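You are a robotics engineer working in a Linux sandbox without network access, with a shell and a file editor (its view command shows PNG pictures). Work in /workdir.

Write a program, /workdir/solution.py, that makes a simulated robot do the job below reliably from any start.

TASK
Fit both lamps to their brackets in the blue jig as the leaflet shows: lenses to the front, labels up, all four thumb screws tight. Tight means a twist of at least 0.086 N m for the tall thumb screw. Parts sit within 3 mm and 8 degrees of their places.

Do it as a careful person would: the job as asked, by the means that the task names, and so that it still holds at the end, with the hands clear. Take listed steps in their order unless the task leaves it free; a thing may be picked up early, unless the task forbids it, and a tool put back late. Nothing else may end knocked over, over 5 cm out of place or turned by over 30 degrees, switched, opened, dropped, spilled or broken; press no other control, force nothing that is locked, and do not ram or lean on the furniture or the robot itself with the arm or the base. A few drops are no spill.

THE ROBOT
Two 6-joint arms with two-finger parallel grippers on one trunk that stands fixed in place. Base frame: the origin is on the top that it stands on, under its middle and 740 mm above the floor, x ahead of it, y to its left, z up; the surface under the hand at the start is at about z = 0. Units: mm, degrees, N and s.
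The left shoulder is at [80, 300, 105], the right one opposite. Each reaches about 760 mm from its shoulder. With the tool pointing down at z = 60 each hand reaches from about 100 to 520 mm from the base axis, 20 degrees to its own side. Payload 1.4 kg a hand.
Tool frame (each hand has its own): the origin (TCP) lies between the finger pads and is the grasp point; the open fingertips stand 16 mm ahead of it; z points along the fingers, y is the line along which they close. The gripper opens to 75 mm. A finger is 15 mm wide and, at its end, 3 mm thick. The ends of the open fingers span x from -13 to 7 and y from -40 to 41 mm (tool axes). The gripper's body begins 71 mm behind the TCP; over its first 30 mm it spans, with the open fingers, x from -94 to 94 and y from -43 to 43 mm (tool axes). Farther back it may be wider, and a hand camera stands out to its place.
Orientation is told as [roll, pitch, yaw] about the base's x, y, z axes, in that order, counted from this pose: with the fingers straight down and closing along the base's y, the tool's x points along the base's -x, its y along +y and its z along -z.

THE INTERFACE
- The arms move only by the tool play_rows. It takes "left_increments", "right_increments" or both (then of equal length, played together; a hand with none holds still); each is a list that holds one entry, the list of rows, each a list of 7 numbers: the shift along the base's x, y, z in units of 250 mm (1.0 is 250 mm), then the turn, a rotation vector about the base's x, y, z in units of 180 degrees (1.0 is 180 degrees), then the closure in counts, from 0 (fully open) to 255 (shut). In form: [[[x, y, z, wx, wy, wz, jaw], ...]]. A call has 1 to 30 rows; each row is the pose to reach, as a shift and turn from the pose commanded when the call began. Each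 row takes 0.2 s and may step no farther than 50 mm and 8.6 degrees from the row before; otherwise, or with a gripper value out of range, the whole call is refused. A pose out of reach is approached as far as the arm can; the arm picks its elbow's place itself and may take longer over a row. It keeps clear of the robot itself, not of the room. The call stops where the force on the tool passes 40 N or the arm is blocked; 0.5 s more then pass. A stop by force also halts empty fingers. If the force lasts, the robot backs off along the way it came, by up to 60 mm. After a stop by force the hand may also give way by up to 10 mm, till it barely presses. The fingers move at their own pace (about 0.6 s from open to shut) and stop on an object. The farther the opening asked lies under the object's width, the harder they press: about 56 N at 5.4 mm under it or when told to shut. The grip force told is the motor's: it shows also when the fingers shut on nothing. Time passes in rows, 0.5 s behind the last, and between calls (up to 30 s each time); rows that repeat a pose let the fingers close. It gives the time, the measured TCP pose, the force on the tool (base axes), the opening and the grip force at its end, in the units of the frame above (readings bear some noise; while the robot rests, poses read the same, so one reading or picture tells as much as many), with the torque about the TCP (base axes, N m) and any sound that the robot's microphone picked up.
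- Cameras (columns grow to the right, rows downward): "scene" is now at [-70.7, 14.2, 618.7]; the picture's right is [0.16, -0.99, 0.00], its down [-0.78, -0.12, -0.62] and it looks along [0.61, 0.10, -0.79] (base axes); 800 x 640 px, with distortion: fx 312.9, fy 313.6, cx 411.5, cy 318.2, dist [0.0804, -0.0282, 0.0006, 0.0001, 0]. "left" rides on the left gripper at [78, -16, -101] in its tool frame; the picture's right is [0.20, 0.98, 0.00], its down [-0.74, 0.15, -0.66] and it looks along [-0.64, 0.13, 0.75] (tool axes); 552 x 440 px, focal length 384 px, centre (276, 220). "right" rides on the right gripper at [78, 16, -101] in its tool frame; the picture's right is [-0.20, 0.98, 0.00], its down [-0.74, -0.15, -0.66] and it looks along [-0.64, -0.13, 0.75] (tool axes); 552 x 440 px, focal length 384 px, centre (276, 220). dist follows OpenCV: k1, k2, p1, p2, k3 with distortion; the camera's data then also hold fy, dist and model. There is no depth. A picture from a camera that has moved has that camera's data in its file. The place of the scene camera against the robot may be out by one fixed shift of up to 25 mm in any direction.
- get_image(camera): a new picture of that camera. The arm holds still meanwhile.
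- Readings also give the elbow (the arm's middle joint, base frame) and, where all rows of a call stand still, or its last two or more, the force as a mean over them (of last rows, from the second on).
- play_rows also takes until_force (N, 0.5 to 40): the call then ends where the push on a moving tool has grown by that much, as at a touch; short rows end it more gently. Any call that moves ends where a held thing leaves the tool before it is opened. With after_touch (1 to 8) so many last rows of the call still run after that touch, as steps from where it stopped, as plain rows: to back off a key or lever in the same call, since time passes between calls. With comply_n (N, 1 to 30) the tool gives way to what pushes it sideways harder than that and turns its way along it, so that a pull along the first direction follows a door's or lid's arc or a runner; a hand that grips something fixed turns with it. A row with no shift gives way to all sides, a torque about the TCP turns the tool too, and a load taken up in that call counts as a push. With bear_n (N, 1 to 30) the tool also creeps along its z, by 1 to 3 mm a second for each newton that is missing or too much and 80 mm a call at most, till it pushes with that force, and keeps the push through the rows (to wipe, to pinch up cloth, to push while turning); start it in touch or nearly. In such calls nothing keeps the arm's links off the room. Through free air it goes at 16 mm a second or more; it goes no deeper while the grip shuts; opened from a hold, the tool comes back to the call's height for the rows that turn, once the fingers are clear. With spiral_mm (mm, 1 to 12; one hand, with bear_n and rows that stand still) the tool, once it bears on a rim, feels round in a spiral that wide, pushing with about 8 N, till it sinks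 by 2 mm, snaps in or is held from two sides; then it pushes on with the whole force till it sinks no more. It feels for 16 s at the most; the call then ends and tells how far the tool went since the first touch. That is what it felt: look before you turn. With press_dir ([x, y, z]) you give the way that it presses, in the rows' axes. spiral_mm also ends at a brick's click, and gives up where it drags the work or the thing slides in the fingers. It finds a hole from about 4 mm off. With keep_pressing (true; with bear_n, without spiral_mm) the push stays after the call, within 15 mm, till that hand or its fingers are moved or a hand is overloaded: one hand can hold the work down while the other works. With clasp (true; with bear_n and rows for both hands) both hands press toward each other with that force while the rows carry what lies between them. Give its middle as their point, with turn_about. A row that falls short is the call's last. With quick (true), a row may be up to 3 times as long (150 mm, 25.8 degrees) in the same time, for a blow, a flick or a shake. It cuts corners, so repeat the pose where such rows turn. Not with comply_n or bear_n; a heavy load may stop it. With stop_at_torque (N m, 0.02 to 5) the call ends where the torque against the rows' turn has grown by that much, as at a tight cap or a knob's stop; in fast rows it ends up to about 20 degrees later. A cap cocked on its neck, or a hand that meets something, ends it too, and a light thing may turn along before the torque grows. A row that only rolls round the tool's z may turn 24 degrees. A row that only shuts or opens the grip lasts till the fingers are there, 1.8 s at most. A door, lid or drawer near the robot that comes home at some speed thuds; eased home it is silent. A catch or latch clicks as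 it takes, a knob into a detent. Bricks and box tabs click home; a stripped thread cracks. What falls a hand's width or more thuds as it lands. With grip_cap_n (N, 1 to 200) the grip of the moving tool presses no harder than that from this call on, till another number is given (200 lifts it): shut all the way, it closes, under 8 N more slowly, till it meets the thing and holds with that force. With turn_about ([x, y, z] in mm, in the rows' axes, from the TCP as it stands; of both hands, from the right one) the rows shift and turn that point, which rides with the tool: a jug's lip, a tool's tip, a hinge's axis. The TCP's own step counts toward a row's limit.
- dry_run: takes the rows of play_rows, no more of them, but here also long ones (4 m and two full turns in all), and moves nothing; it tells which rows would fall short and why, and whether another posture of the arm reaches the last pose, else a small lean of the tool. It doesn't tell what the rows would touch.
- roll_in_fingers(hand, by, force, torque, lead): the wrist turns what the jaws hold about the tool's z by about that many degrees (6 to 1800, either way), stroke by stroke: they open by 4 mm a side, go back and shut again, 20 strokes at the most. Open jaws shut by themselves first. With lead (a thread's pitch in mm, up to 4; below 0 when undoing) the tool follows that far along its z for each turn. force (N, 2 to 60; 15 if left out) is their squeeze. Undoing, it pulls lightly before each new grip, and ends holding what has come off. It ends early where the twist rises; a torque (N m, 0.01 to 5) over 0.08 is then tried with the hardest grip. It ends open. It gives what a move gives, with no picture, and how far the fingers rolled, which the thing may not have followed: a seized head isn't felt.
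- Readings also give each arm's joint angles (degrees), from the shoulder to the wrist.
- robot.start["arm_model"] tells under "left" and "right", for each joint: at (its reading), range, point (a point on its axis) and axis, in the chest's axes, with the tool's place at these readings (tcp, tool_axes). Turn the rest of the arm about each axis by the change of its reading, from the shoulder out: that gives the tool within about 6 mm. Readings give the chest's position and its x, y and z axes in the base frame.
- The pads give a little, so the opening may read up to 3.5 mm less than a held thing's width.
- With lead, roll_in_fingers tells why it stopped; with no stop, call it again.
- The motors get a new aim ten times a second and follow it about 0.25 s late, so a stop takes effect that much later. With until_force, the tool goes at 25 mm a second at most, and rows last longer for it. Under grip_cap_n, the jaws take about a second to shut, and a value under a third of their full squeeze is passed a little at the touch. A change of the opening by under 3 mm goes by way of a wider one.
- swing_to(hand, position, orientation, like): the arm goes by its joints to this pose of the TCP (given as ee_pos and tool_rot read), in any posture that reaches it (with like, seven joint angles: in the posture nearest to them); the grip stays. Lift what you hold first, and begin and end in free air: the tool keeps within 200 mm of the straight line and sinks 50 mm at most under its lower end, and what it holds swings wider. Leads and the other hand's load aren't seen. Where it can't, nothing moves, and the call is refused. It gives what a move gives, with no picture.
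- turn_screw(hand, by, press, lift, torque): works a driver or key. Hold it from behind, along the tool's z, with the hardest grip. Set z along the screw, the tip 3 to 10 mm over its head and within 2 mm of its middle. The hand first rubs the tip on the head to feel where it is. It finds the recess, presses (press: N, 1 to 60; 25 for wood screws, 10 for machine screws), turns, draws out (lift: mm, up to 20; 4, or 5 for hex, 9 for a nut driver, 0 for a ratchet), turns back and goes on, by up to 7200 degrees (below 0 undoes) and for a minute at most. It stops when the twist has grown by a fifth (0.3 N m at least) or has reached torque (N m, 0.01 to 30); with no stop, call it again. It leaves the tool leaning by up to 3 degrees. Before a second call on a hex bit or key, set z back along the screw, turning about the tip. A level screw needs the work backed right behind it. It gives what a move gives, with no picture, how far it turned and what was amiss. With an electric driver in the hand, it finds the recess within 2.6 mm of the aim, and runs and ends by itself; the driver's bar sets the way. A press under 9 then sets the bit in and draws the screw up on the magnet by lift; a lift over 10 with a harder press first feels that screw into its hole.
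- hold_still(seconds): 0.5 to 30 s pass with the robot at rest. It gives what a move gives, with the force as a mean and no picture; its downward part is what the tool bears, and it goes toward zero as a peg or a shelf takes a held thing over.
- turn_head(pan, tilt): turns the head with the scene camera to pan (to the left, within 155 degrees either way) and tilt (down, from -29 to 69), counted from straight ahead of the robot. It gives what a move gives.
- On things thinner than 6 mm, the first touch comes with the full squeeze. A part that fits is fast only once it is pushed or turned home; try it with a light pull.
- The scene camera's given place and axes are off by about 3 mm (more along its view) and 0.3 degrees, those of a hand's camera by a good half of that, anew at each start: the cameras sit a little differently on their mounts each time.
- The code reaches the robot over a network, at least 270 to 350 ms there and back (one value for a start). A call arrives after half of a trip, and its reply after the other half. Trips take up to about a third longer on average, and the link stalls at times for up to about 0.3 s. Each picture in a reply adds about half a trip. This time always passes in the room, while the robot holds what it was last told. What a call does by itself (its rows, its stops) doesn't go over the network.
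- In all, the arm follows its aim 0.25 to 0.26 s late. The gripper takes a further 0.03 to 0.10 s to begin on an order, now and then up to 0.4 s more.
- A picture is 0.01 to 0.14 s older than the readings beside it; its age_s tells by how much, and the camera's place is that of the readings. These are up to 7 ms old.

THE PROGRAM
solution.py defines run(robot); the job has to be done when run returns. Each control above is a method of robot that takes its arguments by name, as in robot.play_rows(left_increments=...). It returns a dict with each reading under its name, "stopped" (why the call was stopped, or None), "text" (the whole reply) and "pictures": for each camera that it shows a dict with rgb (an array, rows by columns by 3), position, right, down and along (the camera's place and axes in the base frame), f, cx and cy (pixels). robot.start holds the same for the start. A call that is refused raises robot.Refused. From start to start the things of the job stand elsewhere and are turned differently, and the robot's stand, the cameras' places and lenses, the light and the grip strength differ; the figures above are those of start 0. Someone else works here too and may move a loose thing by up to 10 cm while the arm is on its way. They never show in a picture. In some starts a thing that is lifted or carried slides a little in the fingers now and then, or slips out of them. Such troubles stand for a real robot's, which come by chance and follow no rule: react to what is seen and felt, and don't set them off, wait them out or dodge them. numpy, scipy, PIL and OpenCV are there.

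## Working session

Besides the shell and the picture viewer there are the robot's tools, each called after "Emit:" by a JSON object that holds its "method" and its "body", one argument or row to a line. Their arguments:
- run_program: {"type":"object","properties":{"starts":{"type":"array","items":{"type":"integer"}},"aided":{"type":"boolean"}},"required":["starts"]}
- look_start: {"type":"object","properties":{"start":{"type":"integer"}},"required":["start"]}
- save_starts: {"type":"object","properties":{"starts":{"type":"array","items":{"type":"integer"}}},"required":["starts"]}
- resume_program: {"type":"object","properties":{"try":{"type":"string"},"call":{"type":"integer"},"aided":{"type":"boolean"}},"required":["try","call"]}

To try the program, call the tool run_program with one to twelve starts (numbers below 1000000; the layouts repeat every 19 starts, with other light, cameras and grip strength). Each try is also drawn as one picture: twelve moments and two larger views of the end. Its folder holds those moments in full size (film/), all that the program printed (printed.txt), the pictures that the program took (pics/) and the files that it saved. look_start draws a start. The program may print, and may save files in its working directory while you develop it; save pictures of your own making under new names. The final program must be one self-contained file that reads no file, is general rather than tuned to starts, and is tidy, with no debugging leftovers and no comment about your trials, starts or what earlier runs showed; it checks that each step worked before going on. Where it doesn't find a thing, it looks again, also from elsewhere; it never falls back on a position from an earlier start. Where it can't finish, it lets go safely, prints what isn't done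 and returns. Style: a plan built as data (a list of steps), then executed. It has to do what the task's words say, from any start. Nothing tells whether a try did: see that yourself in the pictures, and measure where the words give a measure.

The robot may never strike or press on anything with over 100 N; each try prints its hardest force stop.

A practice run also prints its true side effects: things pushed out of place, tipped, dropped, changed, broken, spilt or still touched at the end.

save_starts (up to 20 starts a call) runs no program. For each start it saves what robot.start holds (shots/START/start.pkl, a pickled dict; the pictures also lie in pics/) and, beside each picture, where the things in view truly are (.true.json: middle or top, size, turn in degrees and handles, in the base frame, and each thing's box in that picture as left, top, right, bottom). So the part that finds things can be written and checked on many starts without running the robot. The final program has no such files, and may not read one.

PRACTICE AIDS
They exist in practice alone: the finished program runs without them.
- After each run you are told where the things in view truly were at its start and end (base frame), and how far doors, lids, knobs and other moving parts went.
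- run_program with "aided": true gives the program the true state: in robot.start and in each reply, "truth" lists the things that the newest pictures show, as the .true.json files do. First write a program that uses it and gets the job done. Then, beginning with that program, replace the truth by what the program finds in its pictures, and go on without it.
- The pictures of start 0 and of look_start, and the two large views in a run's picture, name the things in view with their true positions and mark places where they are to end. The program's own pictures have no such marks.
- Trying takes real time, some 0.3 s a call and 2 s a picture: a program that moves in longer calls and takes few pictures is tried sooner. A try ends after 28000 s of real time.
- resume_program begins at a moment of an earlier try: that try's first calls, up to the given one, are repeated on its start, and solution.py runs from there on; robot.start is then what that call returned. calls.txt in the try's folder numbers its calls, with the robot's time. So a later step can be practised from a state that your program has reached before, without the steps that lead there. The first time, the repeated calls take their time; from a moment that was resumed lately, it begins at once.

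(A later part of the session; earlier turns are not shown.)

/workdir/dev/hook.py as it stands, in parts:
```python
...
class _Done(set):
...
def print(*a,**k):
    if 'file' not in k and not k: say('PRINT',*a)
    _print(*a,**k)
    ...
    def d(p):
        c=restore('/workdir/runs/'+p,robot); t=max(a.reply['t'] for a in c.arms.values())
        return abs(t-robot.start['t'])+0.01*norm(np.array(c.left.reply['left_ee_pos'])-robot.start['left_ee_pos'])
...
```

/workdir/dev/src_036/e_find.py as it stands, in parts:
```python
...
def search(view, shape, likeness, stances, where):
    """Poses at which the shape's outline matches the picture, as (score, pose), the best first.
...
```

```bash
cd /workdir; for s in 135 136 137 139 140 142 143 144 145 147 148 151; do echo -n "$s: "; python - $s <<'E'
import sys,re
last={}
for l in open(f'/workdir/runs/036_start{sys.argv[1]}/log.txt'):
    m=re.search(r'STROKE (\w) (\d) (\d+) .*twist (-?[\d.]+)',l)
    if m: last.setdefault(m[1]+m[2],[]).append((int(m[3]),float(m[4])))
import numpy as np
print(' | '.join(f"{k} {v[-1][0]} free {np.median([t for a,t in v if a<900]):.2f} end {np.median([t for a,t in v[-5:]]):.2f}" for k,v in last.items()))
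E
done; ls runs/036_start148 runs/036_start148/film
```

```text
135: l1 2043 free 0.13 end 0.56 | l0 1877 free 0.13 end 0.54 | r1 2218 free 0.04 end 0.42 | r0 1482 free 0.03 end 0.29
136: l1 2037 free 0.13 end 0.38 | l0 1774 free 0.15 end 0.95 | r1 1727 free 0.06 end 0.43 | r0 1556 free 0.13 end 0.44
137: l1 1955 free 0.14 end 0.47 | l0 1870 free 0.15 end 0.66 | r1 1789 free 0.04 end 0.52 | r0 1635 free 0.14 end 0.52
139: l1 2288 free 0.15 end 0.43 | l0 1877 free 0.10 end 0.34 | r1 1636 free 0.09 end 0.38 | r0 1471 free 0.14 end 0.45
140: l1 2208 free 0.15 end 0.84 | l0 1887 free 0.12 end 0.34 | r1 1633 free 0.09 end 0.43 | r0 1476 free 0.12 end 0.41
142: l1 1873 free 0.14 end 0.55 | l0 1798 free 0.15 end 0.43 | r1 1656 free 0.05 end 0.28 | r0 1494 free 0.05 end 0.40
143: l1 2289 free 0.14 end 0.46 | l0 1967 free 0.07 end 0.66 | r1 1949 free 0.11 end 0.34 | r0 1468 free 0.14 end 0.60
144: l1 2383 free 0.06 end 0.54 | l0 1803 free 0.08 end 0.60 | r1 1544 free 0.15 end 0.46 | r0 1541 free 0.16 end 0.38
145: l1 2466 free 0.11 end 0.51 | l0 1810 free 0.11 end 0.62 | r1 1792 free 0.15 end 0.63 | r0 1715 free 0.15 end 0.54
147: l1 2128 free 0.13 end 0.64 | l0 1957 free 0.23 end 0.78 | r1 1552 free 0.15 end 0.42 | r0 1549 free 0.15 end 0.50
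148: l1 2375 free 0.14 end 0.39 | l0 2127 free 0.14 end 0.46 | r1 1557 free 0.16 end 0.40 | r0 1473 free 0.16 end 0.44
151: l1 1956 free 0.12 end 0.45 | l0 1875 free 0.12 end 0.64 | r1 1730 free 0.04 end 0.30 | r0 1485 free 0.05 end 0.42
runs/036_start148:
calls.txt
ck
dbg
film
film.png
log.txt
pics
printed.txt
solution.py

runs/036_start148/film:
00_0s.png
01_87s.png
02_145s.png
03_305s.png
04_476s.png
05_814s.png
06_1012s.png
07_1393s.png
08_1719s.png
09_2288s.png
10_2580s.png
11_2965s.png
```

View /workdir/runs/036_start148/film.png

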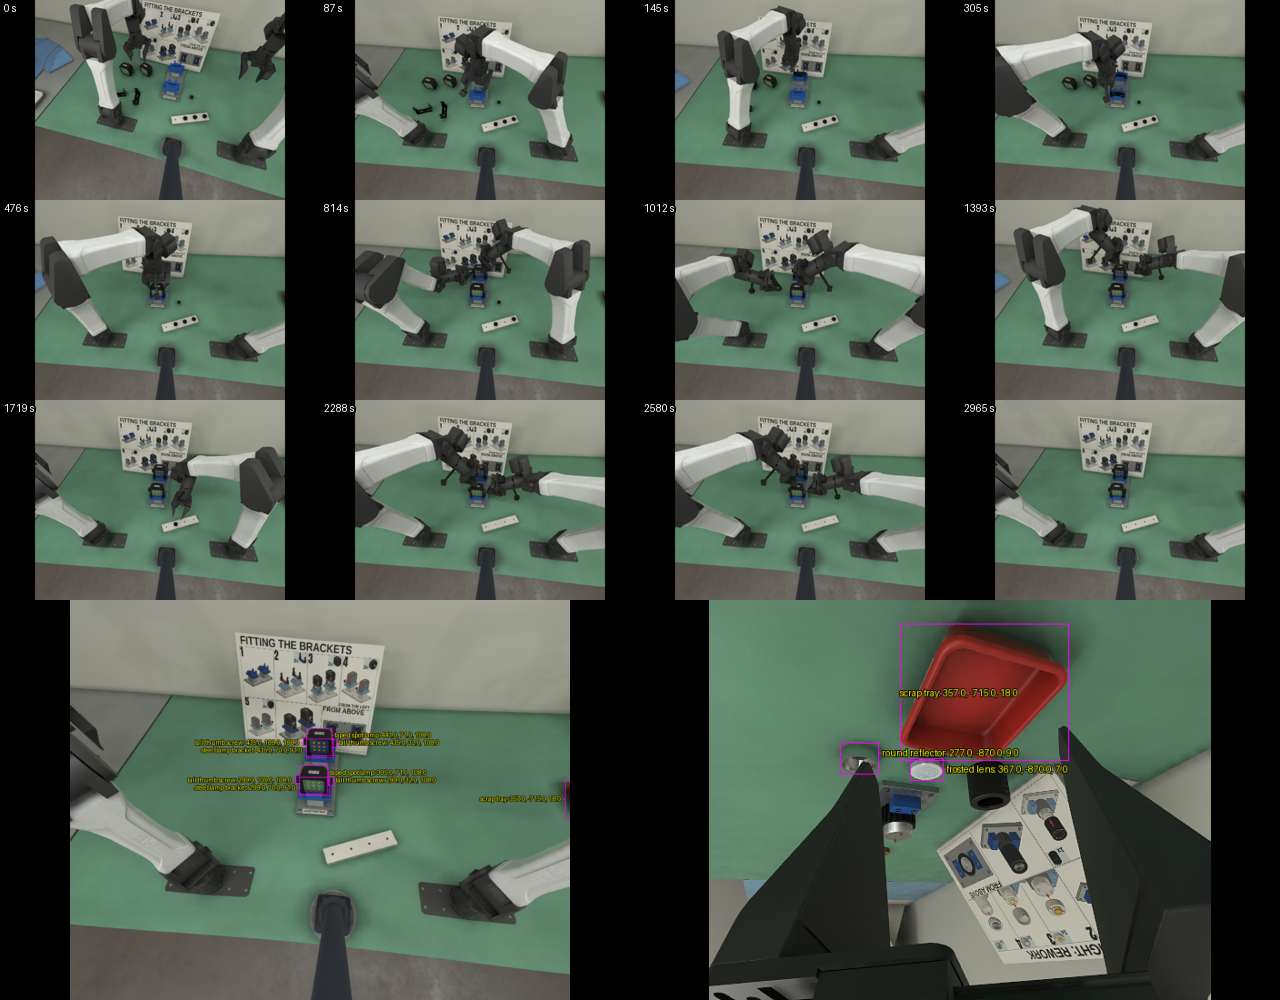

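```bash
cd /workdir; wc -l src/*.py; cat dev/ev.sh; dev/ev.sh 036_start145 220 | tail -80
```

```text
  100 src/a_geom.py
  238 src/b_vision.py
   90 src/c_parts.py
  253 src/d_arm.py
   92 src/e_find.py
  190 src/f_cell.py
  299 src/g_survey.py
  385 src/h_carry.py
  207 src/i_screws.py
  101 src/j_plan.py
 1955 total
#!/bin/bash
# ev.sh RUN_START [from-to]: the key events
grep -E "^\[[0-9]+ [0-9]+s\] (ROUTE|EXAMINED|MISSED|TAKEN|PICKED|PUT|INSPECT|LOWERED|PRINT|DROP|GOT|STOPPED|=====|FAILED|SEARCHED|THREAD)" /workdir/runs/$1/log.txt | sed -e 's/  */ /g' -e "s/'//g" -e 's/\.0\([],)]\)/\1/g' -e 's/\. / /g' | cut -c1-${2:-230}
[14 23s] ===== done get_ready []
[40 97s] ===== done calibrate []
[45 116s] EXAMINED BRACKET [ 340.11 -561.7 14.5 ] -> None []
[45 116s] ROUTE BRACKET 4 n14 1.0s take l* (246,272) tilt0 lean10 c3
[59 150s] TAKEN BRACKET left True [-0.23 0.07 0.02 -0.26 0.4 -0.06] 0.9
[69 181s] LOWERED True 0 [-0.01 0.57 0.62 0.12 -0.11 -0.16] 
[75 191s] ===== done seat_part [BRACKET, 1]
[75 191s] INSPECT BRACKET 1 True True []
[75 191s] ROUTE BRACKET 5 n24 0.4s take l* (196,393) tilt0 lean15 c3
[88 220s] TAKEN BRACKET left True [-1.28 -0.02 -1.61 -0.21 0.52 -0.06] 0.8
[96 245s] LOWERED True 0 [-2.53 -0.08 1.06 0.01 0.33 -0.24] 
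[102 254s] ===== done seat_part [BRACKET, 0]
[102 254s] INSPECT BRACKET 0 True True []
[102 254s] ROUTE LAMP 3 n1 0.2s take l* (388,273) tilt0 lean20 c2
[120 301s] TAKEN LAMP left True [-0.59 -0.31 0.97 0.26 -0.12 0.04] 71.2
[129 334s] LOWERED True 0 [-0.58 -0.47 2.5 -0.27 -0.43 -0.15] 
[135 343s] ===== done seat_part [LAMP, 1]
[135 343s] INSPECT LAMP 1 True True []
[135 343s] ROUTE LAMP 2 n1 0.2s take l* (406,432) tilt0 lean15 c1
[152 388s] TAKEN LAMP left True [ 0.54 -0.19 0.69 -0.16 0.14 -0.26] 71.2
[161 421s] LOWERED True 0 [-0.35 1.25 1.87 -0.36 -0.13 0.05] 
[167 430s] ===== done seat_part [LAMP, 0]
[167 430s] INSPECT LAMP 0 True True []
[172 443s] EXAMINED SCREW [246.7 24.63 8.85] -> (SCREW, array([246., 18., 17.]), tilt 0 lean 0, np.False_) []
[172 443s] ROUTE SCREW 7 n24 1.4s take l* (246,18) tilt0 lean30 c3
[185 479s] PICKED left True [-0.59 -0.93 -0.19] 19.2 [247.64 17.1 60.82] lean 1 
[192 510s] STOPPED play_rows: stopped in row 24 (right hand): the arm was blocked (hand on something outside); the commanded pose is now the measured one
[194 513s] PRINT Could not fit and tighten the rear lamps left screw: the right hand was stopped in row 24 (right hand): the arm was blocked (hand on something outside); the commanded pose is now the measured one.
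[203 537s] INSPECT LAMP 1 True True []
[205 541s] INSPECT LAMP 0 True True []
[214 578s] STOPPED play_rows: stopped in row 24 (right hand): the arm was blocked (hand on something outside); the commanded pose is now the measured one
[216 580s] PRINT Could not fit and tighten the rear lamps left screw: the right hand was stopped in row 24 (right hand): the arm was blocked (hand on something outside); the commanded pose is now the measured one.
[225 606s] INSPECT LAMP 1 True True []
[227 610s] INSPECT LAMP 0 True True []
[247 684s] THREAD True (0.5, 0) [ 1.82 -0.77 5.5 ] 
[328 1027s] ===== done fit_screw [left, 1]
[328 1027s] ROUTE SCREW 11 n24 0.9s take l* (176,-55) tilt0 lean30 c8
[342 1064s] PICKED left True [ 0.07 -0.01 0.04] 19.2 [177.32 -63.01 61.89] lean 0 
[356 1122s] THREAD True (0.5, 0) [2.51 0.8 3.82] 
[422 1382s] ===== done fit_screw [left, 0]
[422 1382s] ROUTE SCREW 9 n24 0.6s take r* (170,-6) tilt0 lean30 c7
[436 1415s] PICKED right True [ 0.43 -0.26 0.25] 19.3 [171.04 -11.64 62.09] lean 0 
[450 1471s] THREAD False (0.5, 0) [-1.86 1.17 20.25] 
[459 1504s] THREAD False (1.7, 0) [ 2.45 -0.33 19.38] 
[470 1545s] THREAD False (-0.9, 0) [-1.86 -0.57 17.55] 
[482 1587s] THREAD True (0.5, 1.4) [0.43 0.92 4.24] 
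[567 1898s] ===== done fit_screw [right, 1]
[567 1898s] ROUTE SCREW 10 n24 0.4s take r* (165,44) tilt0 lean30 c8
[583 1937s] PICKED right True [ 1.25 -0.69 0.72] 19.2 [162.36 38.23 59.19] lean 0 
[596 1990s] THREAD False (0.5, 0) [-0.62 -1.09 19.69] 
[606 2028s] THREAD False (1.7, 0) [ 0.28 -1.66 19.18] 
[615 2060s] THREAD True (-0.9, 0) [-0.76 0.95 3.86] 
[683 2315s] ===== done fit_screw [right, 0]
[687 2322s] ===== done check_lamps []
[689 2334s] ===== done clear_hands []
[689 2334s] PRINT Both lamps are fitted and all four screws are tight.
```

```bash
cd /workdir; cat src/i_screws.py src/j_plan.py
```

```text
# ---------------------------------------------------------------- fitting the thumb screws

PITCH = 0.7
TIGHT = 0.086  # N m
FEELERS = [(0.5, 0), (1.7, 0), (-0.9, 0), (0.5, 1.4), (0.5, -1.4), (2.4, 1.2), (2.4, -1.2)]  # aims around a hole


def screw_seat(arm, nest):
    """The pose of a screw of this arm's side when it is home, with its x up."""
    out = arm.side * Y
    return nest @ frame(out * (EAR_FACE + HEAD_LENGTH / 2) + AXIS_HEIGHT * Z, Z, np.cross(out, Z), out)


def press_lamp(cell, arm, number):
    """Press a lamp down into its nest with the shut fingers."""
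    top = apply(cell.nest(number, arm), [-6, 6 * arm.side, AXIS_HEIGHT + LAMP_HALF_HEIGHT])
    options = []
    for roll, dip in product(range(-40, 50, 10), (32, 40, 48)):
        tool = shift(top) @ from_side(arm, roll, dip) @ shift(-5, 0, -16)
        options.append((0.1 * abs(roll) + 0.2 * abs(dip - 44), [shift(-8 * Z) @ tool, shift(35 * Z) @ tool, tool]))
    tool = cell.choose(arm, options)
    arm.open_to(0)
    cell.travel(arm, arm.posture(shift(35 * Z) @ tool))
    arm.settle(shift(7 * Z) @ tool, tolerance=2, tries=2)
    arm.ease(shift(-3 * Z) @ tool, pace=2, push=-12 * Z)
    if norm((arm.pose - tool)[:3, 3] * [0.5, 0.5, 1]) > 7:
        raise Trouble(f"the {arm.hand} hand does not rest on the lamp")


def grip_lamp(cell, arm, number):
    """Hold a lamp by its front and back and press it down, so that it cannot turn along with its screw."""
    tip = cell.nest(number, arm) @ shift(2.7, 7 * arm.side, AXIS_HEIGHT + 10)
    tools = [(dip, tip @ from_side(arm, 0, dip) @ shift(-16 * Z)) for dip in range(28, 54, 4)]
    tool = cell.choose(arm, [(0.2 * abs(dip - 42), [backed(tool, 45), tool]) for dip, tool in tools])
    arm.open_to(75)
    cell.travel(arm, arm.posture(backed(tool, 45)))
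    arm.settle(backed(tool, 45), tolerance=3, tries=2)
    arm.settle(tool, tolerance=1.2, tries=2)
    arm.open_to(0)
    if abs(arm.opening - LAMP_DEPTH) > 7:
        raise Trouble(f"the {arm.hand} hand did not close on the lamp")
    arm.play(arm.shaken(arm.joints, push=-7 * Z))


class Screwing:
    """One hand's work on one screw. Its place is told by how far out from home it is, and by the hand's spin."""

    def __init__(self, cell, arm, number):
        self.cell, self.arm, self.number = cell, arm, number
        self.seat, self.in_hand = screw_seat(arm, cell.nest(number, arm)), inv(SCREW_GRASP)
        self.spins = self.free_spins()
        self.middle, self.sweep = np.median(self.spins), self.spins[0] - self.spins[-1]
        self.screw, self.turned, self.twists, self.free_twist = None, 0.0, [], 0.0

    def tool(self, spin, out, aside=(0, 0)):
        return self.seat @ shift(*aside, out) @ turn(Z, spin) @ inv(self.in_hand)

    def place(self):
        """Where the hand has the head, in the seat's frame."""
        return (inv(self.seat) @ self.arm.pose @ self.in_hand)[:3, 3]

    def out(self):
        """How far from home the head should be by now."""
        return max(2.5 - PITCH * self.turned / 360, 0.1)

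    def free_spins(self):
        """The stroke about the screw, in the sense that tightens it, that leaves the arm and its wrist most room."""
        boxes, runs, last, merits = self.cell.obstacles(), [], None, {}
        for spin in np.arange(75, -76, -7.5):
            postures = [self.arm.posture(self.tool(spin, out)) for out in (0, 12)]
            room = 0 if any(q is None for q in postures) else self.cell.room(self.arm, postures[0], boxes, whole=False)
            if room < 8:
                last = None
                continue
            if last is None or np.abs(postures[0] - last).max() > 20:
                runs.append([])
            runs[-1].append(spin)
            last = postures[0]
            merits[spin] = min(room, last[4], 30) - 0.1 * abs(spin)
        spins = max(runs, key=len, default=[])
        if len(spins) < 5:
            raise OutOfReach(f"the {self.arm.hand} hand has no room to turn the screw")
        return max((spins[k:k + 12] for k in range(max(len(spins) - 11, 1))), key=lambda stroke: min(map(merits.get, stroke)))

    def approach(self):
        arm = self.arm
        self.in_hand = arm.load.pose if arm.load else inv(SCREW_GRASP)
        self.cell.travel(arm, arm.posture(self.tool(self.middle, 45), exact=False))

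    def take_aim(self):
        """Come close and see where the nest is from there."""
        arm = self.arm
        arm.settle(self.tool(self.middle, 16), tolerance=2, tries=2)
        self.seat = screw_seat(arm, see_nest(self.cell, arm, arm.look(), self.number))

    def try_thread(self, aside):
        """Push the screw through the ear and begin to turn it; tells whether it then withstands a light pull."""
        arm, end = self.arm, max(self.middle - 30, self.spins[-1])
        self.take_aim()
        arm.settle(self.tool(self.middle, 12, aside), tolerance=0.7)
        self.screw, self.turned, self.twists, arm.load = Thing(SCREW, self.seat, fitted=True), 0.0, [], None
        self.cell.things.append(self.screw)
        arm.ease(self.tool(self.middle, -1.5, aside), pace=1.0)
        arm.ease(self.tool(end, -1.5, aside), pace=25)
        pulled = self.place()[2] + 11
        arm.ease(self.tool(end, pulled, aside), pace=3)
        if self.place()[2] > pulled - 2.5:
            self.cell.things.remove(self.screw)
            self.screw, arm.load = None, Thing(SCREW, self.in_hand)
            return False
        arm.ease(self.tool(end, pulled - 11, aside), pace=6)
        return True

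    def start_thread(self):
        if not any(self.try_thread(aside) for aside in FEELERS):
            self.arm.load.doubtful = True
            raise Trouble("the screw does not take in its thread")
        self.in_hand = inv(SCREW_GRASP)
        for _ in range(3):
            self.stroke()

    def regain_head(self):
        """Bring the open fingers back around the head, and forget the screw if it has fallen out."""
        arm = self.arm
        arm.play([arm.braced(arm.joints)] * 2, [arm.width, 40])
        self.take_aim()
        arm.settle(self.tool(self.middle, self.out()), tolerance=1.5, pace=4)
        arm.open_to(0)
        if not holds(arm, SCREW):
            self.cell.things.remove(self.screw)
            self.screw = None
            raise Trouble("the screw is no longer in the lamp")

    def twist(self):
        """The twist that the hand puts on the screw, with the joints' friction in it."""
        arm = self.arm
        force, torque = (np.array(arm.reply[f"{arm.hand}_{name}"]) for name in ("wrist_force", "ft_torque"))
        return (torque + np.cross((arm.pose - arm.pose @ self.in_hand)[:3, 3] / 1000, force)) @ self.seat[:3, 2]

    def turn_once(self):
        """Take a fresh grip on the head and turn it on."""
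        arm, joints, path = self.arm, self.arm.joints, []
        for spin in self.spins[::-1]:
            joints = arm.chain.solve(self.tool(spin, self.out()), joints, 3, LEANING)[0]
            path.append(joints)
        here = heading(inv(self.seat) @ arm.pose @ self.in_hand)
        back = arm.led([q for q, spin in zip(path, self.spins[::-1]) if spin > here] or path[-1:])
        commands = [arm.braced(arm.joints)] * 2 + back[:-1] + [arm.braced(path[-1])] + arm.shaken(path[-1])[2:]
        arm.play(commands, [arm.width] + [36] * (len(commands) - 1))
        if norm((arm.pose - arm.chain.pose(path[-1]))[:3, 3]) > 2.5:
            arm.settle(arm.chain.pose(path[-1]), tolerance=2.5, tries=2)
        arm.play([arm.command] + arm.led(path[-2::-1], path[-1]), [0] * len(path))
        if not holds(arm, SCREW):
            raise Trouble("the fingers lost the screw's head")
        self.turned += self.spins[0] - heading(inv(self.seat) @ arm.pose @ self.in_hand)
        self.twists.append(self.twist())

    def stroke(self):
        for _ in range(3):
            with suppress(Trouble):
                return self.turn_once()
            self.regain_head()
        raise Trouble("the fingers keep losing the screw's head")

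    def tighten(self):
        """Turn on till the whole thread is in and the twist stays well above that of the free-running screw."""
        while self.turned < 900:
            self.stroke()
            self.free_twist = np.median(self.twists[3:] or self.twists)
        while self.turned < 1400 or np.median(self.twists[-5:]) < self.free_twist + 2.5 * TIGHT:
            if self.turned > 3400:
                raise Trouble("the screw does not get tight")
            self.stroke()


def back_off(arm):
    """Draw the hand back along its fingers, which first let go of whatever is not their load."""
    if arm.load is None and 5 < arm.opening < 60:
        with suppress(Trouble):
            arm.play([arm.braced(arm.joints)] * 2)
        arm.open_to(arm.opening + 20 if arm.opening > 5 else 40)
    arm.ease(backed(arm.pose, 16), pace=4)
    arm.move(backed(arm.pose, 30))


def fit_screw(cell, hand, number):
    """Put a screw through an ear into the lamp and tighten it, while the other hand holds the lamp."""
    arm = cell.arms[hand]
    helper = cell.other(arm)
    work = cell.screwings[hand, number] = cell.screwings.get((hand, number)) or Screwing(cell, arm, number)
    if not work.screw:
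        fetch(cell, SCREW, lambda user, grasp: [work.tool(work.middle, 16)] if user is arm else None)
    work.approach()
    if work.screw:
        grip_lamp(cell, helper, number)
        work.regain_head()
    else:
        press_lamp(cell, helper, number)
        work.start_thread()
        back_off(helper)
        grip_lamp(cell, helper, number)
    work.tighten()
    for each in (arm, helper):
        back_off(each)
        each.open_to(75)


# ---------------------------------------------------------------- the plan

FRONT, REAR = 0, 1
ATTEMPTS = 8


def check_lamps(cell):
    """See that both lamps still sit in their places."""
    for number in (REAR, FRONT):
        view = cell.look_at(cell.left, apply(cell.nest(number), 40 * Z), from_side(cell.left, 20, 55), 215)
        seat = seat_of(LAMP, see_nest(cell, cell.left, view, number))
        fit = cell.sight(view, LAMP, seat, 1.5, 2.5, but=on_nest(cell, LAMP, number))
        miss = gap(fit.place, seat)
        if fit.share < 0.5 or norm(miss[:3]) > 5 or norm(miss[3:]) > 8:
            press_lamp(cell, cell.left, number)
            raise Trouble("a lamp has left its place")


def clear_hands(cell):
    """Set down whatever the hands still hold, and take them away."""
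    for arm in cell.arms.values():
        if arm.load:
            set_aside(cell, arm)
        cell.park(arm)


PLAN = [
    ("find the jig", (get_ready,)),
    ("calibrate the arms on the jig", (calibrate,)),
    ("put a bracket into the rear nest", (seat_part, BRACKET, REAR)),
    ("put a bracket into the front nest", (seat_part, BRACKET, FRONT)),
    ("put a lamp into the rear bracket", (seat_part, LAMP, REAR)),
    ("put a lamp into the front bracket", (seat_part, LAMP, FRONT)),
    ("fit and tighten the rear lamp's left screw", (fit_screw, "left", REAR)),
    ("fit and tighten the front lamp's left screw", (fit_screw, "left", FRONT)),
    ("fit and tighten the rear lamp's right screw", (fit_screw, "right", REAR)),
    ("fit and tighten the front lamp's right screw", (fit_screw, "right", FRONT)),
    ("check that the lamps sit right", (check_lamps,)),
    ("take the hands away", (clear_hands,)),
]


def draw_back(cell):
    for arm in cell.arms.values():
        if arm.load and not holds(arm, arm.load.shape):
            arm.load = None
        if arm.pose[2, 3] < 160:
            with suppress(Trouble):
                back_off(arm)
        if not arm.load:
            arm.open_to(75)


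def regroup(cell):
    """After a mishap, draw the hands back and look over the nests and the table anew."""
    draw_back(cell)
    if (calibrate,) not in cell.done:
        return
    arm = cell.right if cell.left.load else cell.left
    cell.park(cell.other(arm))
    for number in (REAR, FRONT):
        screwed = any(work.screw and work.number == number for work in cell.screwings.values())
        if not screwed and not inspect(cell, arm, LAMP, number):
            inspect(cell, arm, BRACKET, number)
    survey(cell)
    for thing in cell.things:
        thing.doubtful = not (thing.on_jig or thing.in_holder)


def carry_out(cell, plan):
    """Do the first step whose result does not hold, again and again; tells the titles of those that are left."""
    failures, upset = Counter(), False
    while True:
        pending = [(title, step) for title, step in plan if step not in cell.done]
        if not pending or failures[pending[0][1]] >= ATTEMPTS:
            return [title for title, _ in pending]
        title, step = pending[0]
        try:
            if upset:
                regroup(cell)
            else:
                step[0](cell, *step[1:])
                cell.done.add(step)
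            upset = False
        except (Trouble, cell.robot.Refused) as trouble:
            print(f"Could not {title}: {trouble}.")
            failures[step], upset = failures[step] + 1, True


def run(robot):
    cell = Cell(robot)
    undone = carry_out(cell, PLAN)
    if not undone:
        print("Both lamps are fitted and all four screws are tight.")
        return
    for _ in range(3):
        with suppress(Trouble, robot.Refused):
            draw_back(cell)
            clear_hands(cell)
            break
    print("Not done: " + "; ".join(undone) + ".")
```

```bash
cd /workdir; cat src/d_arm.py src/f_cell.py
```

```text
# ---------------------------------------------------------------- the arms

JOINTS = [0, 1, 3, 4, 5, 6]
FRICTION = np.array([0.37, 1.25, 1.0, 1.0, 1.0, 0.7])  # degrees by which a moving joint trails its command
SHAKES = np.array([(1,) + signs for signs in product((1, -1), repeat=5)]) * [0.55, 1.25, 1.1, 1.0, 0.9, 0.7]
SAG = np.array([0.0, 0.25, 0.15, 0.03, 0.07, 0.0])
COMPLIANCE = np.array([0.72, 0.72, 0.72, 5.7, 5.7, 5.7]) / 1000  # degrees by which a joint gives way per N mm
CAMERA = np.array([77.7, -15.9, -100.9])  # the left camera's place in its tool frame; the right one mirrors it
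PER_DEGREE = np.array([1, 1, 1, 2.5, 2.5, 2.5])  # weighs a degree against a millimetre
LEANING = np.array([1, 1, 1, 0.4, 0.4, 0.4])  # the same where the place matters more than the turn


class Trouble(Exception):
    """A step went wrong in a way that a fresh attempt may mend."""


class OutOfReach(Trouble):
    """No posture of the arm serves."""


class Chain:
    """The kinematics of one arm."""

    def __init__(self, start, hand):
        model, chest = start["arm_model"][hand], np.array(start["chest position"])
        self.at = np.array(model["at"])[JOINTS]
        self.low, self.high = np.array(model["range"])[JOINTS].T
        self.points, self.axes = np.array(model["point"])[JOINTS] + chest, unit(np.array(model["axis"])[JOINTS])
        self.tool = frame(model["tcp"] + chest, *model["tool_axes"])

    def unfold(self, joints):
        """The tool's pose, and each joint's point and axis."""
        pose, points, axes = np.eye(4), [], []
        for point, axis, angle in zip(self.points, self.axes, joints - self.at):
            points.append(apply(pose, point))
            axes.append(pose[:3, :3] @ axis)
            link = turn(axis, angle)
            link[:3, 3] = point - link[:3, :3] @ point
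            pose = pose @ link
        return pose @ self.tool, np.array(points), np.array(axes)

    def pose(self, joints):
        return self.unfold(joints)[0]

    def solve(self, goal, joints, margin=0.0, weights=PER_DEGREE):
        """The joints that come nearest to a pose, and by how much they miss it."""
        low, high = self.low + margin, self.high - margin
        joints = np.clip(joints, low, high)
        for _ in range(50):
            pose, points, axes = self.unfold(joints)
            miss = gap(goal, pose) * weights
            slopes = np.column_stack([np.radians(np.cross(axes, pose[:3, 3] - points)), axes]) * weights
            step = np.linalg.solve(slopes @ slopes.T + 0.02 * np.eye(6), slopes @ miss)
            slopes[((joints <= low) & (step < 0)) | ((joints >= high) & (step > 0))] = 0
            step = np.linalg.solve(slopes @ slopes.T + 0.02 * np.eye(6), slopes @ miss)
            if np.abs(step).max() < 0.005:
                break
            joints = np.clip(joints + step * min(1, 15 / np.abs(step).max()), low, high)
        return joints, norm(miss)


class Arm:
    """One arm with its hand and camera. The told chain is the robot's own; the other has the joints' offsets in it."""

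    def __init__(self, robot, hand, both):
        self.robot, self.hand, self.side, self.both = robot, hand, SIDE[hand], both
        self.told, self.chain = Chain(robot.start, hand), Chain(robot.start, hand)
        self.bias, self.width, self.load, self.nests, self.barred = -SAG, 75.0, None, {}, []
        self.base = self.chain.points[0, :2]
        self.heed(robot.start)
        self.aim = self.read_pose
        self.match_camera(View(robot.start["pictures"][hand]))
        self.mount = self.told_mount
        self.hull = np.vstack([dotted(box(-94, 14, -48, 48, -101, -66), 25), dotted(box(14, 60, -15, 15, -115, -85), 25),
                               apply(self.mount, dotted(box(-16, 16, -16, 16, -24, 2), 20))])

    def heed(self, reply):
        self.reply, self.opening = reply, reply[f"{self.hand}_opening"]
        self.read_pose = tool_pose(reply[f"{self.hand}_ee_pos"], reply[f"{self.hand}_tool_rot"])
        self.joints = self.told.solve(self.read_pose, np.array(reply[f"{self.hand}_joint angles"])[JOINTS])[0]

    @property
    def pose(self):
        return self.chain.pose(self.joints)

    def correct(self, offsets):
        """Allow for joints that truly stand by so much beyond their readings."""
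        told, chain = self.told, self.chain
        chain.at, chain.low, chain.high = told.at - offsets, told.low - offsets.clip(max=0), told.high - offsets.clip(min=0)

    def posture(self, goal, exact=True):
        """The joints for a pose. Where it is out of reach: None if exact, else joints that lean the hand."""
        toward = goal[:3, 3] - self.chain.points[0]
        base = np.degrees(np.arctan2(toward[1], toward[0])) * self.chain.axes[0, 2]
        joints, miss = self.chain.solve(goal, np.array([base, 25, 80, 60, 90, 0]), 5)
        if not exact:
            return self.chain.solve(goal, joints, 5, LEANING)[0]
        return joints if miss < 0.5 and self.elbow_room(joints) > 0 else None

    def elbow_room(self, joints):
        """How far the arm keeps from the places where it would meet the robot itself."""
        tool, pivots, _ = self.chain.unfold(joints)
        points, foot = apply(tool, np.vstack([self.hull, FINGER_POINTS])), pivots[0] * [1, 1, 0]
        column, far_foot = (-40 * X, -40 * X + 600 * Z), foot * [1, -1, 0]
        rods = ((foot, foot + 95 * Z, 72), (pivots[1], pivots[2], 44), (*column, 80), (far_foot, far_foot + 200 * Z, 100))
        rooms = [distance_to_rod(points, a, b) - radius for a, b, radius in rods]
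        rooms += [2 * np.abs(joints - barred).max() - 16 for barred in self.barred]
        return min(rooms + [distance_to_rod(pivots[3:], *column) - 112])

    def sync(self):
        """Make the robot's commanded pose known, by swinging to where the hand already is."""
        place, angles, joints = (list(self.reply[f"{self.hand}_{name}"]) for name in ("ee_pos", "tool_rot", "joint angles"))
        self.heed(self.robot.swing_to(hand=self.hand, position=place, orientation=angles, like=joints))
        self.aim = tool_pose(place, angles)

    def next_rows(self, goals):
        """Take from a list of (pose, opening) what one call can play, in rows short enough."""
        rows, last = [], self.aim
        while goals and len(rows) < 30 and norm(gap(last, self.aim)[3:]) < 150:
            step = gap(goals[0][0], last)
            parts = int(max(norm(step[:3]) / 48, norm(step[3:]) / 8.2)) + 1
            last = nudged(last, step / parts)
            rows.append((last, (goals[0] if parts > 1 else goals.pop(0))[1]))
        return rows

    def play(self, path, widths=None):
        """Command joint angles and openings."""
        poses = [self.told.pose(np.clip(joints, self.told.low + 0.5, self.told.high - 0.5)) for joints in path]
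        goals = list(zip(poses, widths or [self.width] * len(path)))
        while goals:
            rows = self.next_rows(goals)
            increments = [[*gap(pose, self.aim) / np.repeat([250, 180], 3), 255 * (1 - width / 75)] for pose, width in rows]
            reply = self.robot.play_rows(**{f"{self.hand}_increments": [np.array(increments).tolist()]})
            self.aim, self.width = rows[-1]
            for arm in self.both.values():
                arm.heed(reply)
                if reply["stopped"] or "now the measured" in reply["text"] or (arm is self and "out of reach" in reply["text"]):
                    arm.sync()
            if reply["stopped"]:
                if "left the tool" in reply["stopped"]:
                    self.load = None
                raise Trouble(f"the {self.hand} hand was {reply['stopped']}")
            if "the robot's body" in reply["text"]:
                self.barred.append(self.told.solve(rows[-1][0], self.joints)[0])
                raise Trouble(f"the {self.hand} arm would meet the robot's body")

    def braced(self, joints, push=0 * Z):
        """The command that holds these joint angles while the hand bears its load and pushes with a force."""
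        pose, points, axes = self.chain.unfold(joints)
        force = push + (WEIGHTS[self.load.shape] if self.load else 0) * Z
        return joints + self.bias + COMPLIANCE * (np.cross(axes, apply(pose, 12 * Z) - points) @ force)

    def led(self, path, start=None):
        """Commands for a path, each joint ahead of it by what its friction takes."""
        rates = np.diff([self.joints if start is None else start] + list(path), axis=0)
        leads = FRICTION * np.tanh(rates / (0.04 * np.abs(rates).max(1, keepdims=True) + 0.02))
        return [self.braced(joints) + lead for joints, lead in zip(path, leads)]

    def shake(self, joints):
        """A swing of all joints, each by about its friction, that moves the fingertips least."""
        pose, points, axes = self.chain.unfold(joints)
        return SHAKES[norm(SHAKES @ np.cross(axes, apply(pose, 10 * Z) - points), axis=1).argmin()]

    def shaken(self, joints, push=0 * Z):
        """Commands that shake the joints through their friction, so that they come to rest at these angles."""
        sizes = np.r_[np.linspace(3.0, 1.4, 8) * (-1) ** np.arange(8), 0.1]
        return list(self.braced(joints, push) + sizes[:, None] * self.shake(joints))

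    def line(self, goals, pace):
        """Joint angles along straight lines through poses, at about pace mm a row."""
        joints, path, last = self.joints, [], self.pose
        for goal in goals:
            step = gap(goal, last)
            count = int(norm(step * [1, 1, 1, 5, 5, 5]) / pace) + 1
            for k in range(count):
                joints, _ = self.chain.solve(nudged(last, step * (k + 1) / count), joints, 3, LEANING)
                path.append(joints)
            last = goal

    def move(self, *goals, pace=15.0):
        commands = self.led(self.line(goals, pace))
        self.play(commands + commands[-1:])

    def settle(self, goal, tolerance=1.0, tries=3, pace=8.0):
        """Go to a pose in free air as exactly as the joints allow."""
        path = self.line([goal], pace)
        commands = self.led(path)[:-1] + [self.braced(path[-1])]
        for _ in range(tries):
            self.play(commands + self.shaken(path[-1]))
            miss = norm(gap(goal, self.pose)[:3])
            if miss > 14:
                raise Trouble(f"the {self.hand} hand did not get to where it was sent")
            self.bias, commands = np.clip(self.bias + 0.4 * (path[-1] - self.joints), -SAG - 0.8, 0.8 - SAG), []
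            if miss < tolerance:
                break

    def ease(self, *goals, pace=2.5, push=0 * Z):
        """Go slowly through poses with the joints kept loose by a tremor, so that the hand yields to what it meets.

        At the last pose the hand builds up a push, given as a force.
        """
        path = list(self.line(goals, pace))
        path += path[-1:] * (len(path) % 2)
        shares = [0.0] * len(path) + ([0.25, 0.5, 0.75, 1.0] if push.any() else []) + [1.0] * 5
        path += path[-1:] * (len(shares) - len(path))
        sizes = np.r_[np.full(len(path) - 5, 2.6), 2.6, 2.2, 1.8, 1.4, 0] * (-1) ** np.arange(len(path))
        shake = self.shake(path[-1])
        self.play([self.braced(joints, share * push) + size * shake for joints, share, size in zip(path, shares, sizes)])

    def feel_down(self, goal, tip):
        """Lower the hand till a point of it rests on something near a pose; tells the pose at which it does."""
        for depth in (1, 5, 9, 13):
            self.ease(shift(-depth * Z) @ goal)
            height = (apply(self.pose, tip) - apply(goal, tip))[2]
            if height + depth > 2.2:
                break
        return shift(height * Z) @ goal

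    @property
    def command(self):
        return self.told.solve(self.aim, self.joints)[0]

    def open_to(self, width):
        self.play([self.command], [width])

    def match_camera(self, view):
        """Note how a picture's pose follows from the tool's: by the mount, and by a shift in the base frame."""
        self.told_mount = inv(self.read_pose) @ view.pose
        self.told_mount[:3, 3] = CAMERA * [1, self.side, 1]
        self.told_shift = (view.pose - self.read_pose @ self.told_mount)[:3, 3]

    def look(self):
        view = View(self.robot.get_image(camera=self.hand)["pictures"][self.hand])
        self.read_pose = shift(-self.told_shift) @ view.pose @ inv(self.told_mount)
        self.joints = self.told.solve(self.read_pose, self.joints)[0]
        view.pose = self.pose @ self.mount
        view.blocked = view.cover(finger_solids(self.opening) + palm_solids(self.opening), inv(self.mount), 4)
        return view

    def find_mount(self):
        """Find how the camera truly sits on the hand, from the outline of the open fingers."""
        self.heed(self.robot.hold_still(seconds=1.0))
        view = View(self.robot.get_image(camera=self.hand)["pictures"][self.hand])
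        self.match_camera(view)
        view.blocked[345:] = True
        fingers = Shape("dark", finger_solids(self.opening))
        guesses = [shift(step) @ inv(self.told_mount) for step in (0 * X, 3 * X, -3 * X, 3 * Y, -3 * Y)]
        fit = max((Fit(view, fingers, guess, spread(2.5, 0.2), 14) for guess in guesses), key=lambda f: f.support)
        self.mount = inv(fit.pose)
        return fit.share


# ---------------------------------------------------------------- what stands where, and getting about

LANES = np.arange(-600.0, 601.0, 40.0)  # strips of the table, by their y
GAZE = unit(np.array([0, -0.2, 1]))  # the way from a hand's camera to what shows just over the fingertips


class Thing:
    """A part. Its pose is in the base frame, or in the tool's frame while it is held."""

    def __init__(self, shape, pose, fitted=False):
        self.shape, self.pose, self.fitted = shape, pose, fitted
        self.in_holder = False
        self.doubtful = False  # it may rest in another way than its pose tells
        self.examined = False  # its pose comes from a close look

    @property
    def middle(self):
        return apply(self.pose, self.shape.middle)

    @property
    def on_jig(self):
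        return self.middle[2] > NEST_TOP


class Cell:
    """The robot and what it knows of its surroundings."""

    def __init__(self, robot):
        self.robot = robot
        self.arms = {}
        self.arms.update({hand: Arm(robot, hand, self.arms) for hand in SIDE})
        self.left, self.right = self.arms["left"], self.arms["right"]
        self.jig, self.things, self.sockets, self.screwings, self.head_shift = None, [], [], {}, np.zeros(3)
        self.backdrop = np.full(len(LANES), 1000.0)
        self.done = set()  # the steps of the plan whose results hold
        self.variations = cycle((0, 12, -12, 6, -6))  # of the angle of view, so that a second look shows something new

    def other(self, arm):
        return self.right if arm is self.left else self.left

    def loose(self, shape):
        return [thing for thing in self.things if thing.shape is shape and not thing.fitted]

    def nest(self, number, arm=None):
        """Where a nest is; given an arm, as that arm last saw it."""
        return arm.nests[number] if arm and number in arm.nests else self.jig @ shift(number * NEST_PITCH * X)

    def before_backdrop(self, points):
        return np.interp(points[:, 1], LANES, self.backdrop) - points[:, 0]

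    def scenery(self, view, but=None):
        """The shapes that may hide another, posed in the camera's frame."""
        items = [(JIG, self.jig)] if but not in (JIG, NEST) else []
        items += [(thing.shape, thing.pose) for thing in self.things if thing is not but]
        items += [(arm.load.shape, arm.pose @ arm.load.pose) for arm in self.arms.values() if arm.load not in (None, but)]
        items = [(shape, inv(view.pose) @ pose) for shape, pose in items]
        return [(shape, pose) for shape, pose in items if pose[2, 3] > 20 and norm(pose[:3, 3]) < 500]

    def obstacles(self, but=None):
        """Boxes around everything on the table."""
        boxes = [(self.jig, box(-50, 187, -55, 55, -NEST_TOP, 8 - NEST_TOP))]
        boxes += [(self.nest(k), solid) for k in (0, 1)
                  for solid in (box(-28, 34, -45, 45, -10, 9), box(-28, 34, -24, 24, -NEST_TOP, 29))]
        boxes += [(thing.pose, thing.shape.corners) for thing in self.things if thing is not but]
        boxes += [(shift(*socket, 0), box(-45, 45, -45, 45, 0, HOLDER_TOP)) for socket in self.sockets]
        return [(inv(pose), corners.min(0), corners.max(0)) for pose, corners in boxes]

    def rooms(self, arm, joints, boxes, whole=True):
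        """The arm's distances from the surroundings and from the robot; whole takes in the fingers and their load."""
        tool, pivots, _ = arm.chain.unfold(joints)
        spine = np.vstack([pivots[2:5], apply(tool, [-44, 0, -170]), apply(tool, [-44, 0, -120])])
        links = np.vstack([np.linspace(a, b, 5) for a, b in zip(spine, spine[1:])])
        points = [arm.hull]
        if whole:
            points.append(finger_points(arm.opening))
            if arm.load:
                points.append(apply(arm.load.pose, dotted(arm.load.shape.corners, 25)))
        points = np.vstack([links, apply(tool, np.vstack(points))])
        off_backdrop = 0.89 * self.before_backdrop(points) + 0.45 * points[:, 2]
        distance = np.min([points[:, 2], off_backdrop, clearance(points, boxes)], axis=0)
        distance[:len(links)] -= 38
        return np.array([distance.min(), arm.elbow_room(joints) - 6])

    def room(self, arm, joints, boxes, whole=True):
        return self.rooms(arm, joints, boxes, whole).min()

    def travel(self, arm, goal):
        """Take an arm to these joint angles, over whatever lies between."""
        def raised(joints, height):
            pose = arm.chain.pose(joints)
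            if pose[2, 3] >= height:
                return joints
            return arm.chain.solve(shift((height - pose[2, 3]) * Z) @ pose, joints, 4, LEANING)[0]

        def between(a, b):
            step = gap(arm.chain.pose(b), arm.chain.pose(a))
            count = int(max(norm(step[:3]) / 30, norm(step[3:]) / 7, np.abs(b - a).max() / 7)) + 1
            return np.linspace(a, b, count + 1)[1:] if np.abs(b - a).max() > 0.01 else np.empty((0, 6))

        def routes():
            for height in (0, 110, 150, 190, 230, 270):
                yield [start, raised(start, height), raised(goal, height), goal]
            for change, height in zip(np.random.default_rng(0).normal(0, 16, (36, 6)), (0, 110, 170) * 12):
                a, b = raised(start, height), raised(goal, height)
                yield [start, a, np.clip((a + b) / 2 + change, arm.chain.low + 4, arm.chain.high - 4), b, goal]

        def spare(joints):
            """The room beyond what is wanted, which is less near an end that has little."""
            place = arm.chain.pose(joints)[:3, 3]
            wanted = np.min([[30, 12]] + [rooms + 0.15 * norm(place - end) for end, rooms in ends], axis=0)
            return (self.rooms(arm, joints, boxes) - wanted).min()

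        boxes, start, options = self.obstacles(), arm.joints, []
        ends = [(arm.chain.pose(q)[:3, 3], self.rooms(arm, q, boxes)) for q in (start, goal)]
        for stops in routes():
            path = np.vstack([between(a, b) for a, b in zip(stops, stops[1:])] + [goal])
            options.append((min(spare(joints) for joints in path), path))
            if options[-1][0] > -2 - 0.1 * len(options):
                break
        path = max(options, key=lambda option: option[0])[1]
        arm.play(arm.led(np.vstack([path, goal, goal])))

    def strain(self, arm, poses, boxes):
        """How awkward some poses are for an arm: 0 with ample room and easy joints, infinite out of reach."""
        postures = []
        for pose in poses:
            postures.append(arm.posture(pose))
            if postures[-1] is None:
                return np.inf
        room = min(self.room(arm, joints, boxes, whole=False) for joints in postures)
        if room < -5:
            return np.inf
        stretch = max(40 - min(joints[2] for joints in postures), 0)
        return max(20 - room, 0) + 3 * max(6 - room, 0) + 0.04 * abs(postures[0][5]) + 0.4 * stretch

    def choose(self, arm, options):
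        """Of (cost, poses) options, the last pose of the one that suits the arm best."""
        boxes = self.obstacles()
        costs = [cost + self.strain(arm, poses, boxes) for cost, poses in options]
        if min(costs, default=np.inf) == np.inf:
            raise OutOfReach(f"the {arm.hand} hand cannot reach there")
        return options[np.argmin(costs)][1][-1]

    def look_at(self, arm, target, attitude, distance):
        """A hand's picture with the target just over the fingertips, from as near to this attitude as there is room."""
        boxes, options = self.obstacles(), []
        changes = sorted(product((0, 30, -30, 60, -60), (0, 15, -15, 30), (0, 30, 60, 90)),
                         key=lambda change: np.abs(change) @ [0.8, 1.2, 0.4])
        for yaw, pitch, rise in changes:
            pose = turn(Z, yaw) @ attitude @ turn(Y, pitch)
            pose[:3, 3] = target - pose[:3, :3] @ apply(arm.mount, (distance + rise) * GAZE)
            joints = arm.posture(pose, exact=False)
            camera = arm.chain.pose(joints) @ arm.mount
            way = unit(target - camera[:3, 3])
            good_view = way @ camera[:3, :3] @ GAZE > 0.95 and way[2] < -0.42
            options.append((min(self.room(arm, joints, boxes), 22) - 50 * (not good_view), joints))
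            if options[-1][0] >= 22:
                break
        self.travel(arm, max(options, key=lambda option: option[0])[1])
        return arm.look()

    def park(self, arm):
        goal = np.array([55 * arm.side * arm.chain.axes[0, 2], 5, 85, 65, 90, 0])
        if np.abs(goal - arm.joints).max() > 8:
            self.travel(arm, goal)

    # -------- seeing

    def head_view(self, pan=5.0):
        self.robot.turn_head(pan=pan, tilt=58.0)
        view = View(self.robot.get_image(camera="scene")["pictures"]["scene"])
        view.pose = shift(self.head_shift) @ view.pose
        for arm in self.arms.values():
            tool, pivots, _ = arm.chain.unfold(arm.joints)
            spine = np.vstack([pivots[0] * [1, 1, 0], pivots[1:5], apply(tool, [-40, 0, -80]), tool[:3, 3]])
            ball = prism(circle(48, 8), 2, -40, 40)
            solids = [np.vstack([a + ball, b + ball]) for a, b in zip(spine, spine[1:])]
            view.blocked |= view.cover(solids + [spine[0] + box(-45, 50, -110, 110, 0, 10)], inv(view.pose))
        return view

    def sight(self, view, shape, pose, mm, degrees, but=None, axes=np.eye(4)):
        """Fit a shape near a pose in the base frame, which may be off by mm and degrees along the given axes."""
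        to_camera = inv(view.pose)
        guess = to_camera @ pose
        reach = np.clip(1.5 * np.max(mm) * view.focal[0] / max(guess[2, 3], 80), 5, 18)
        fit = Fit(view, shape, guess, spread(mm, degrees, to_camera @ axes), reach, self.scenery(view, but or shape))
        fit.place = view.pose @ fit.pose
        return fit
```

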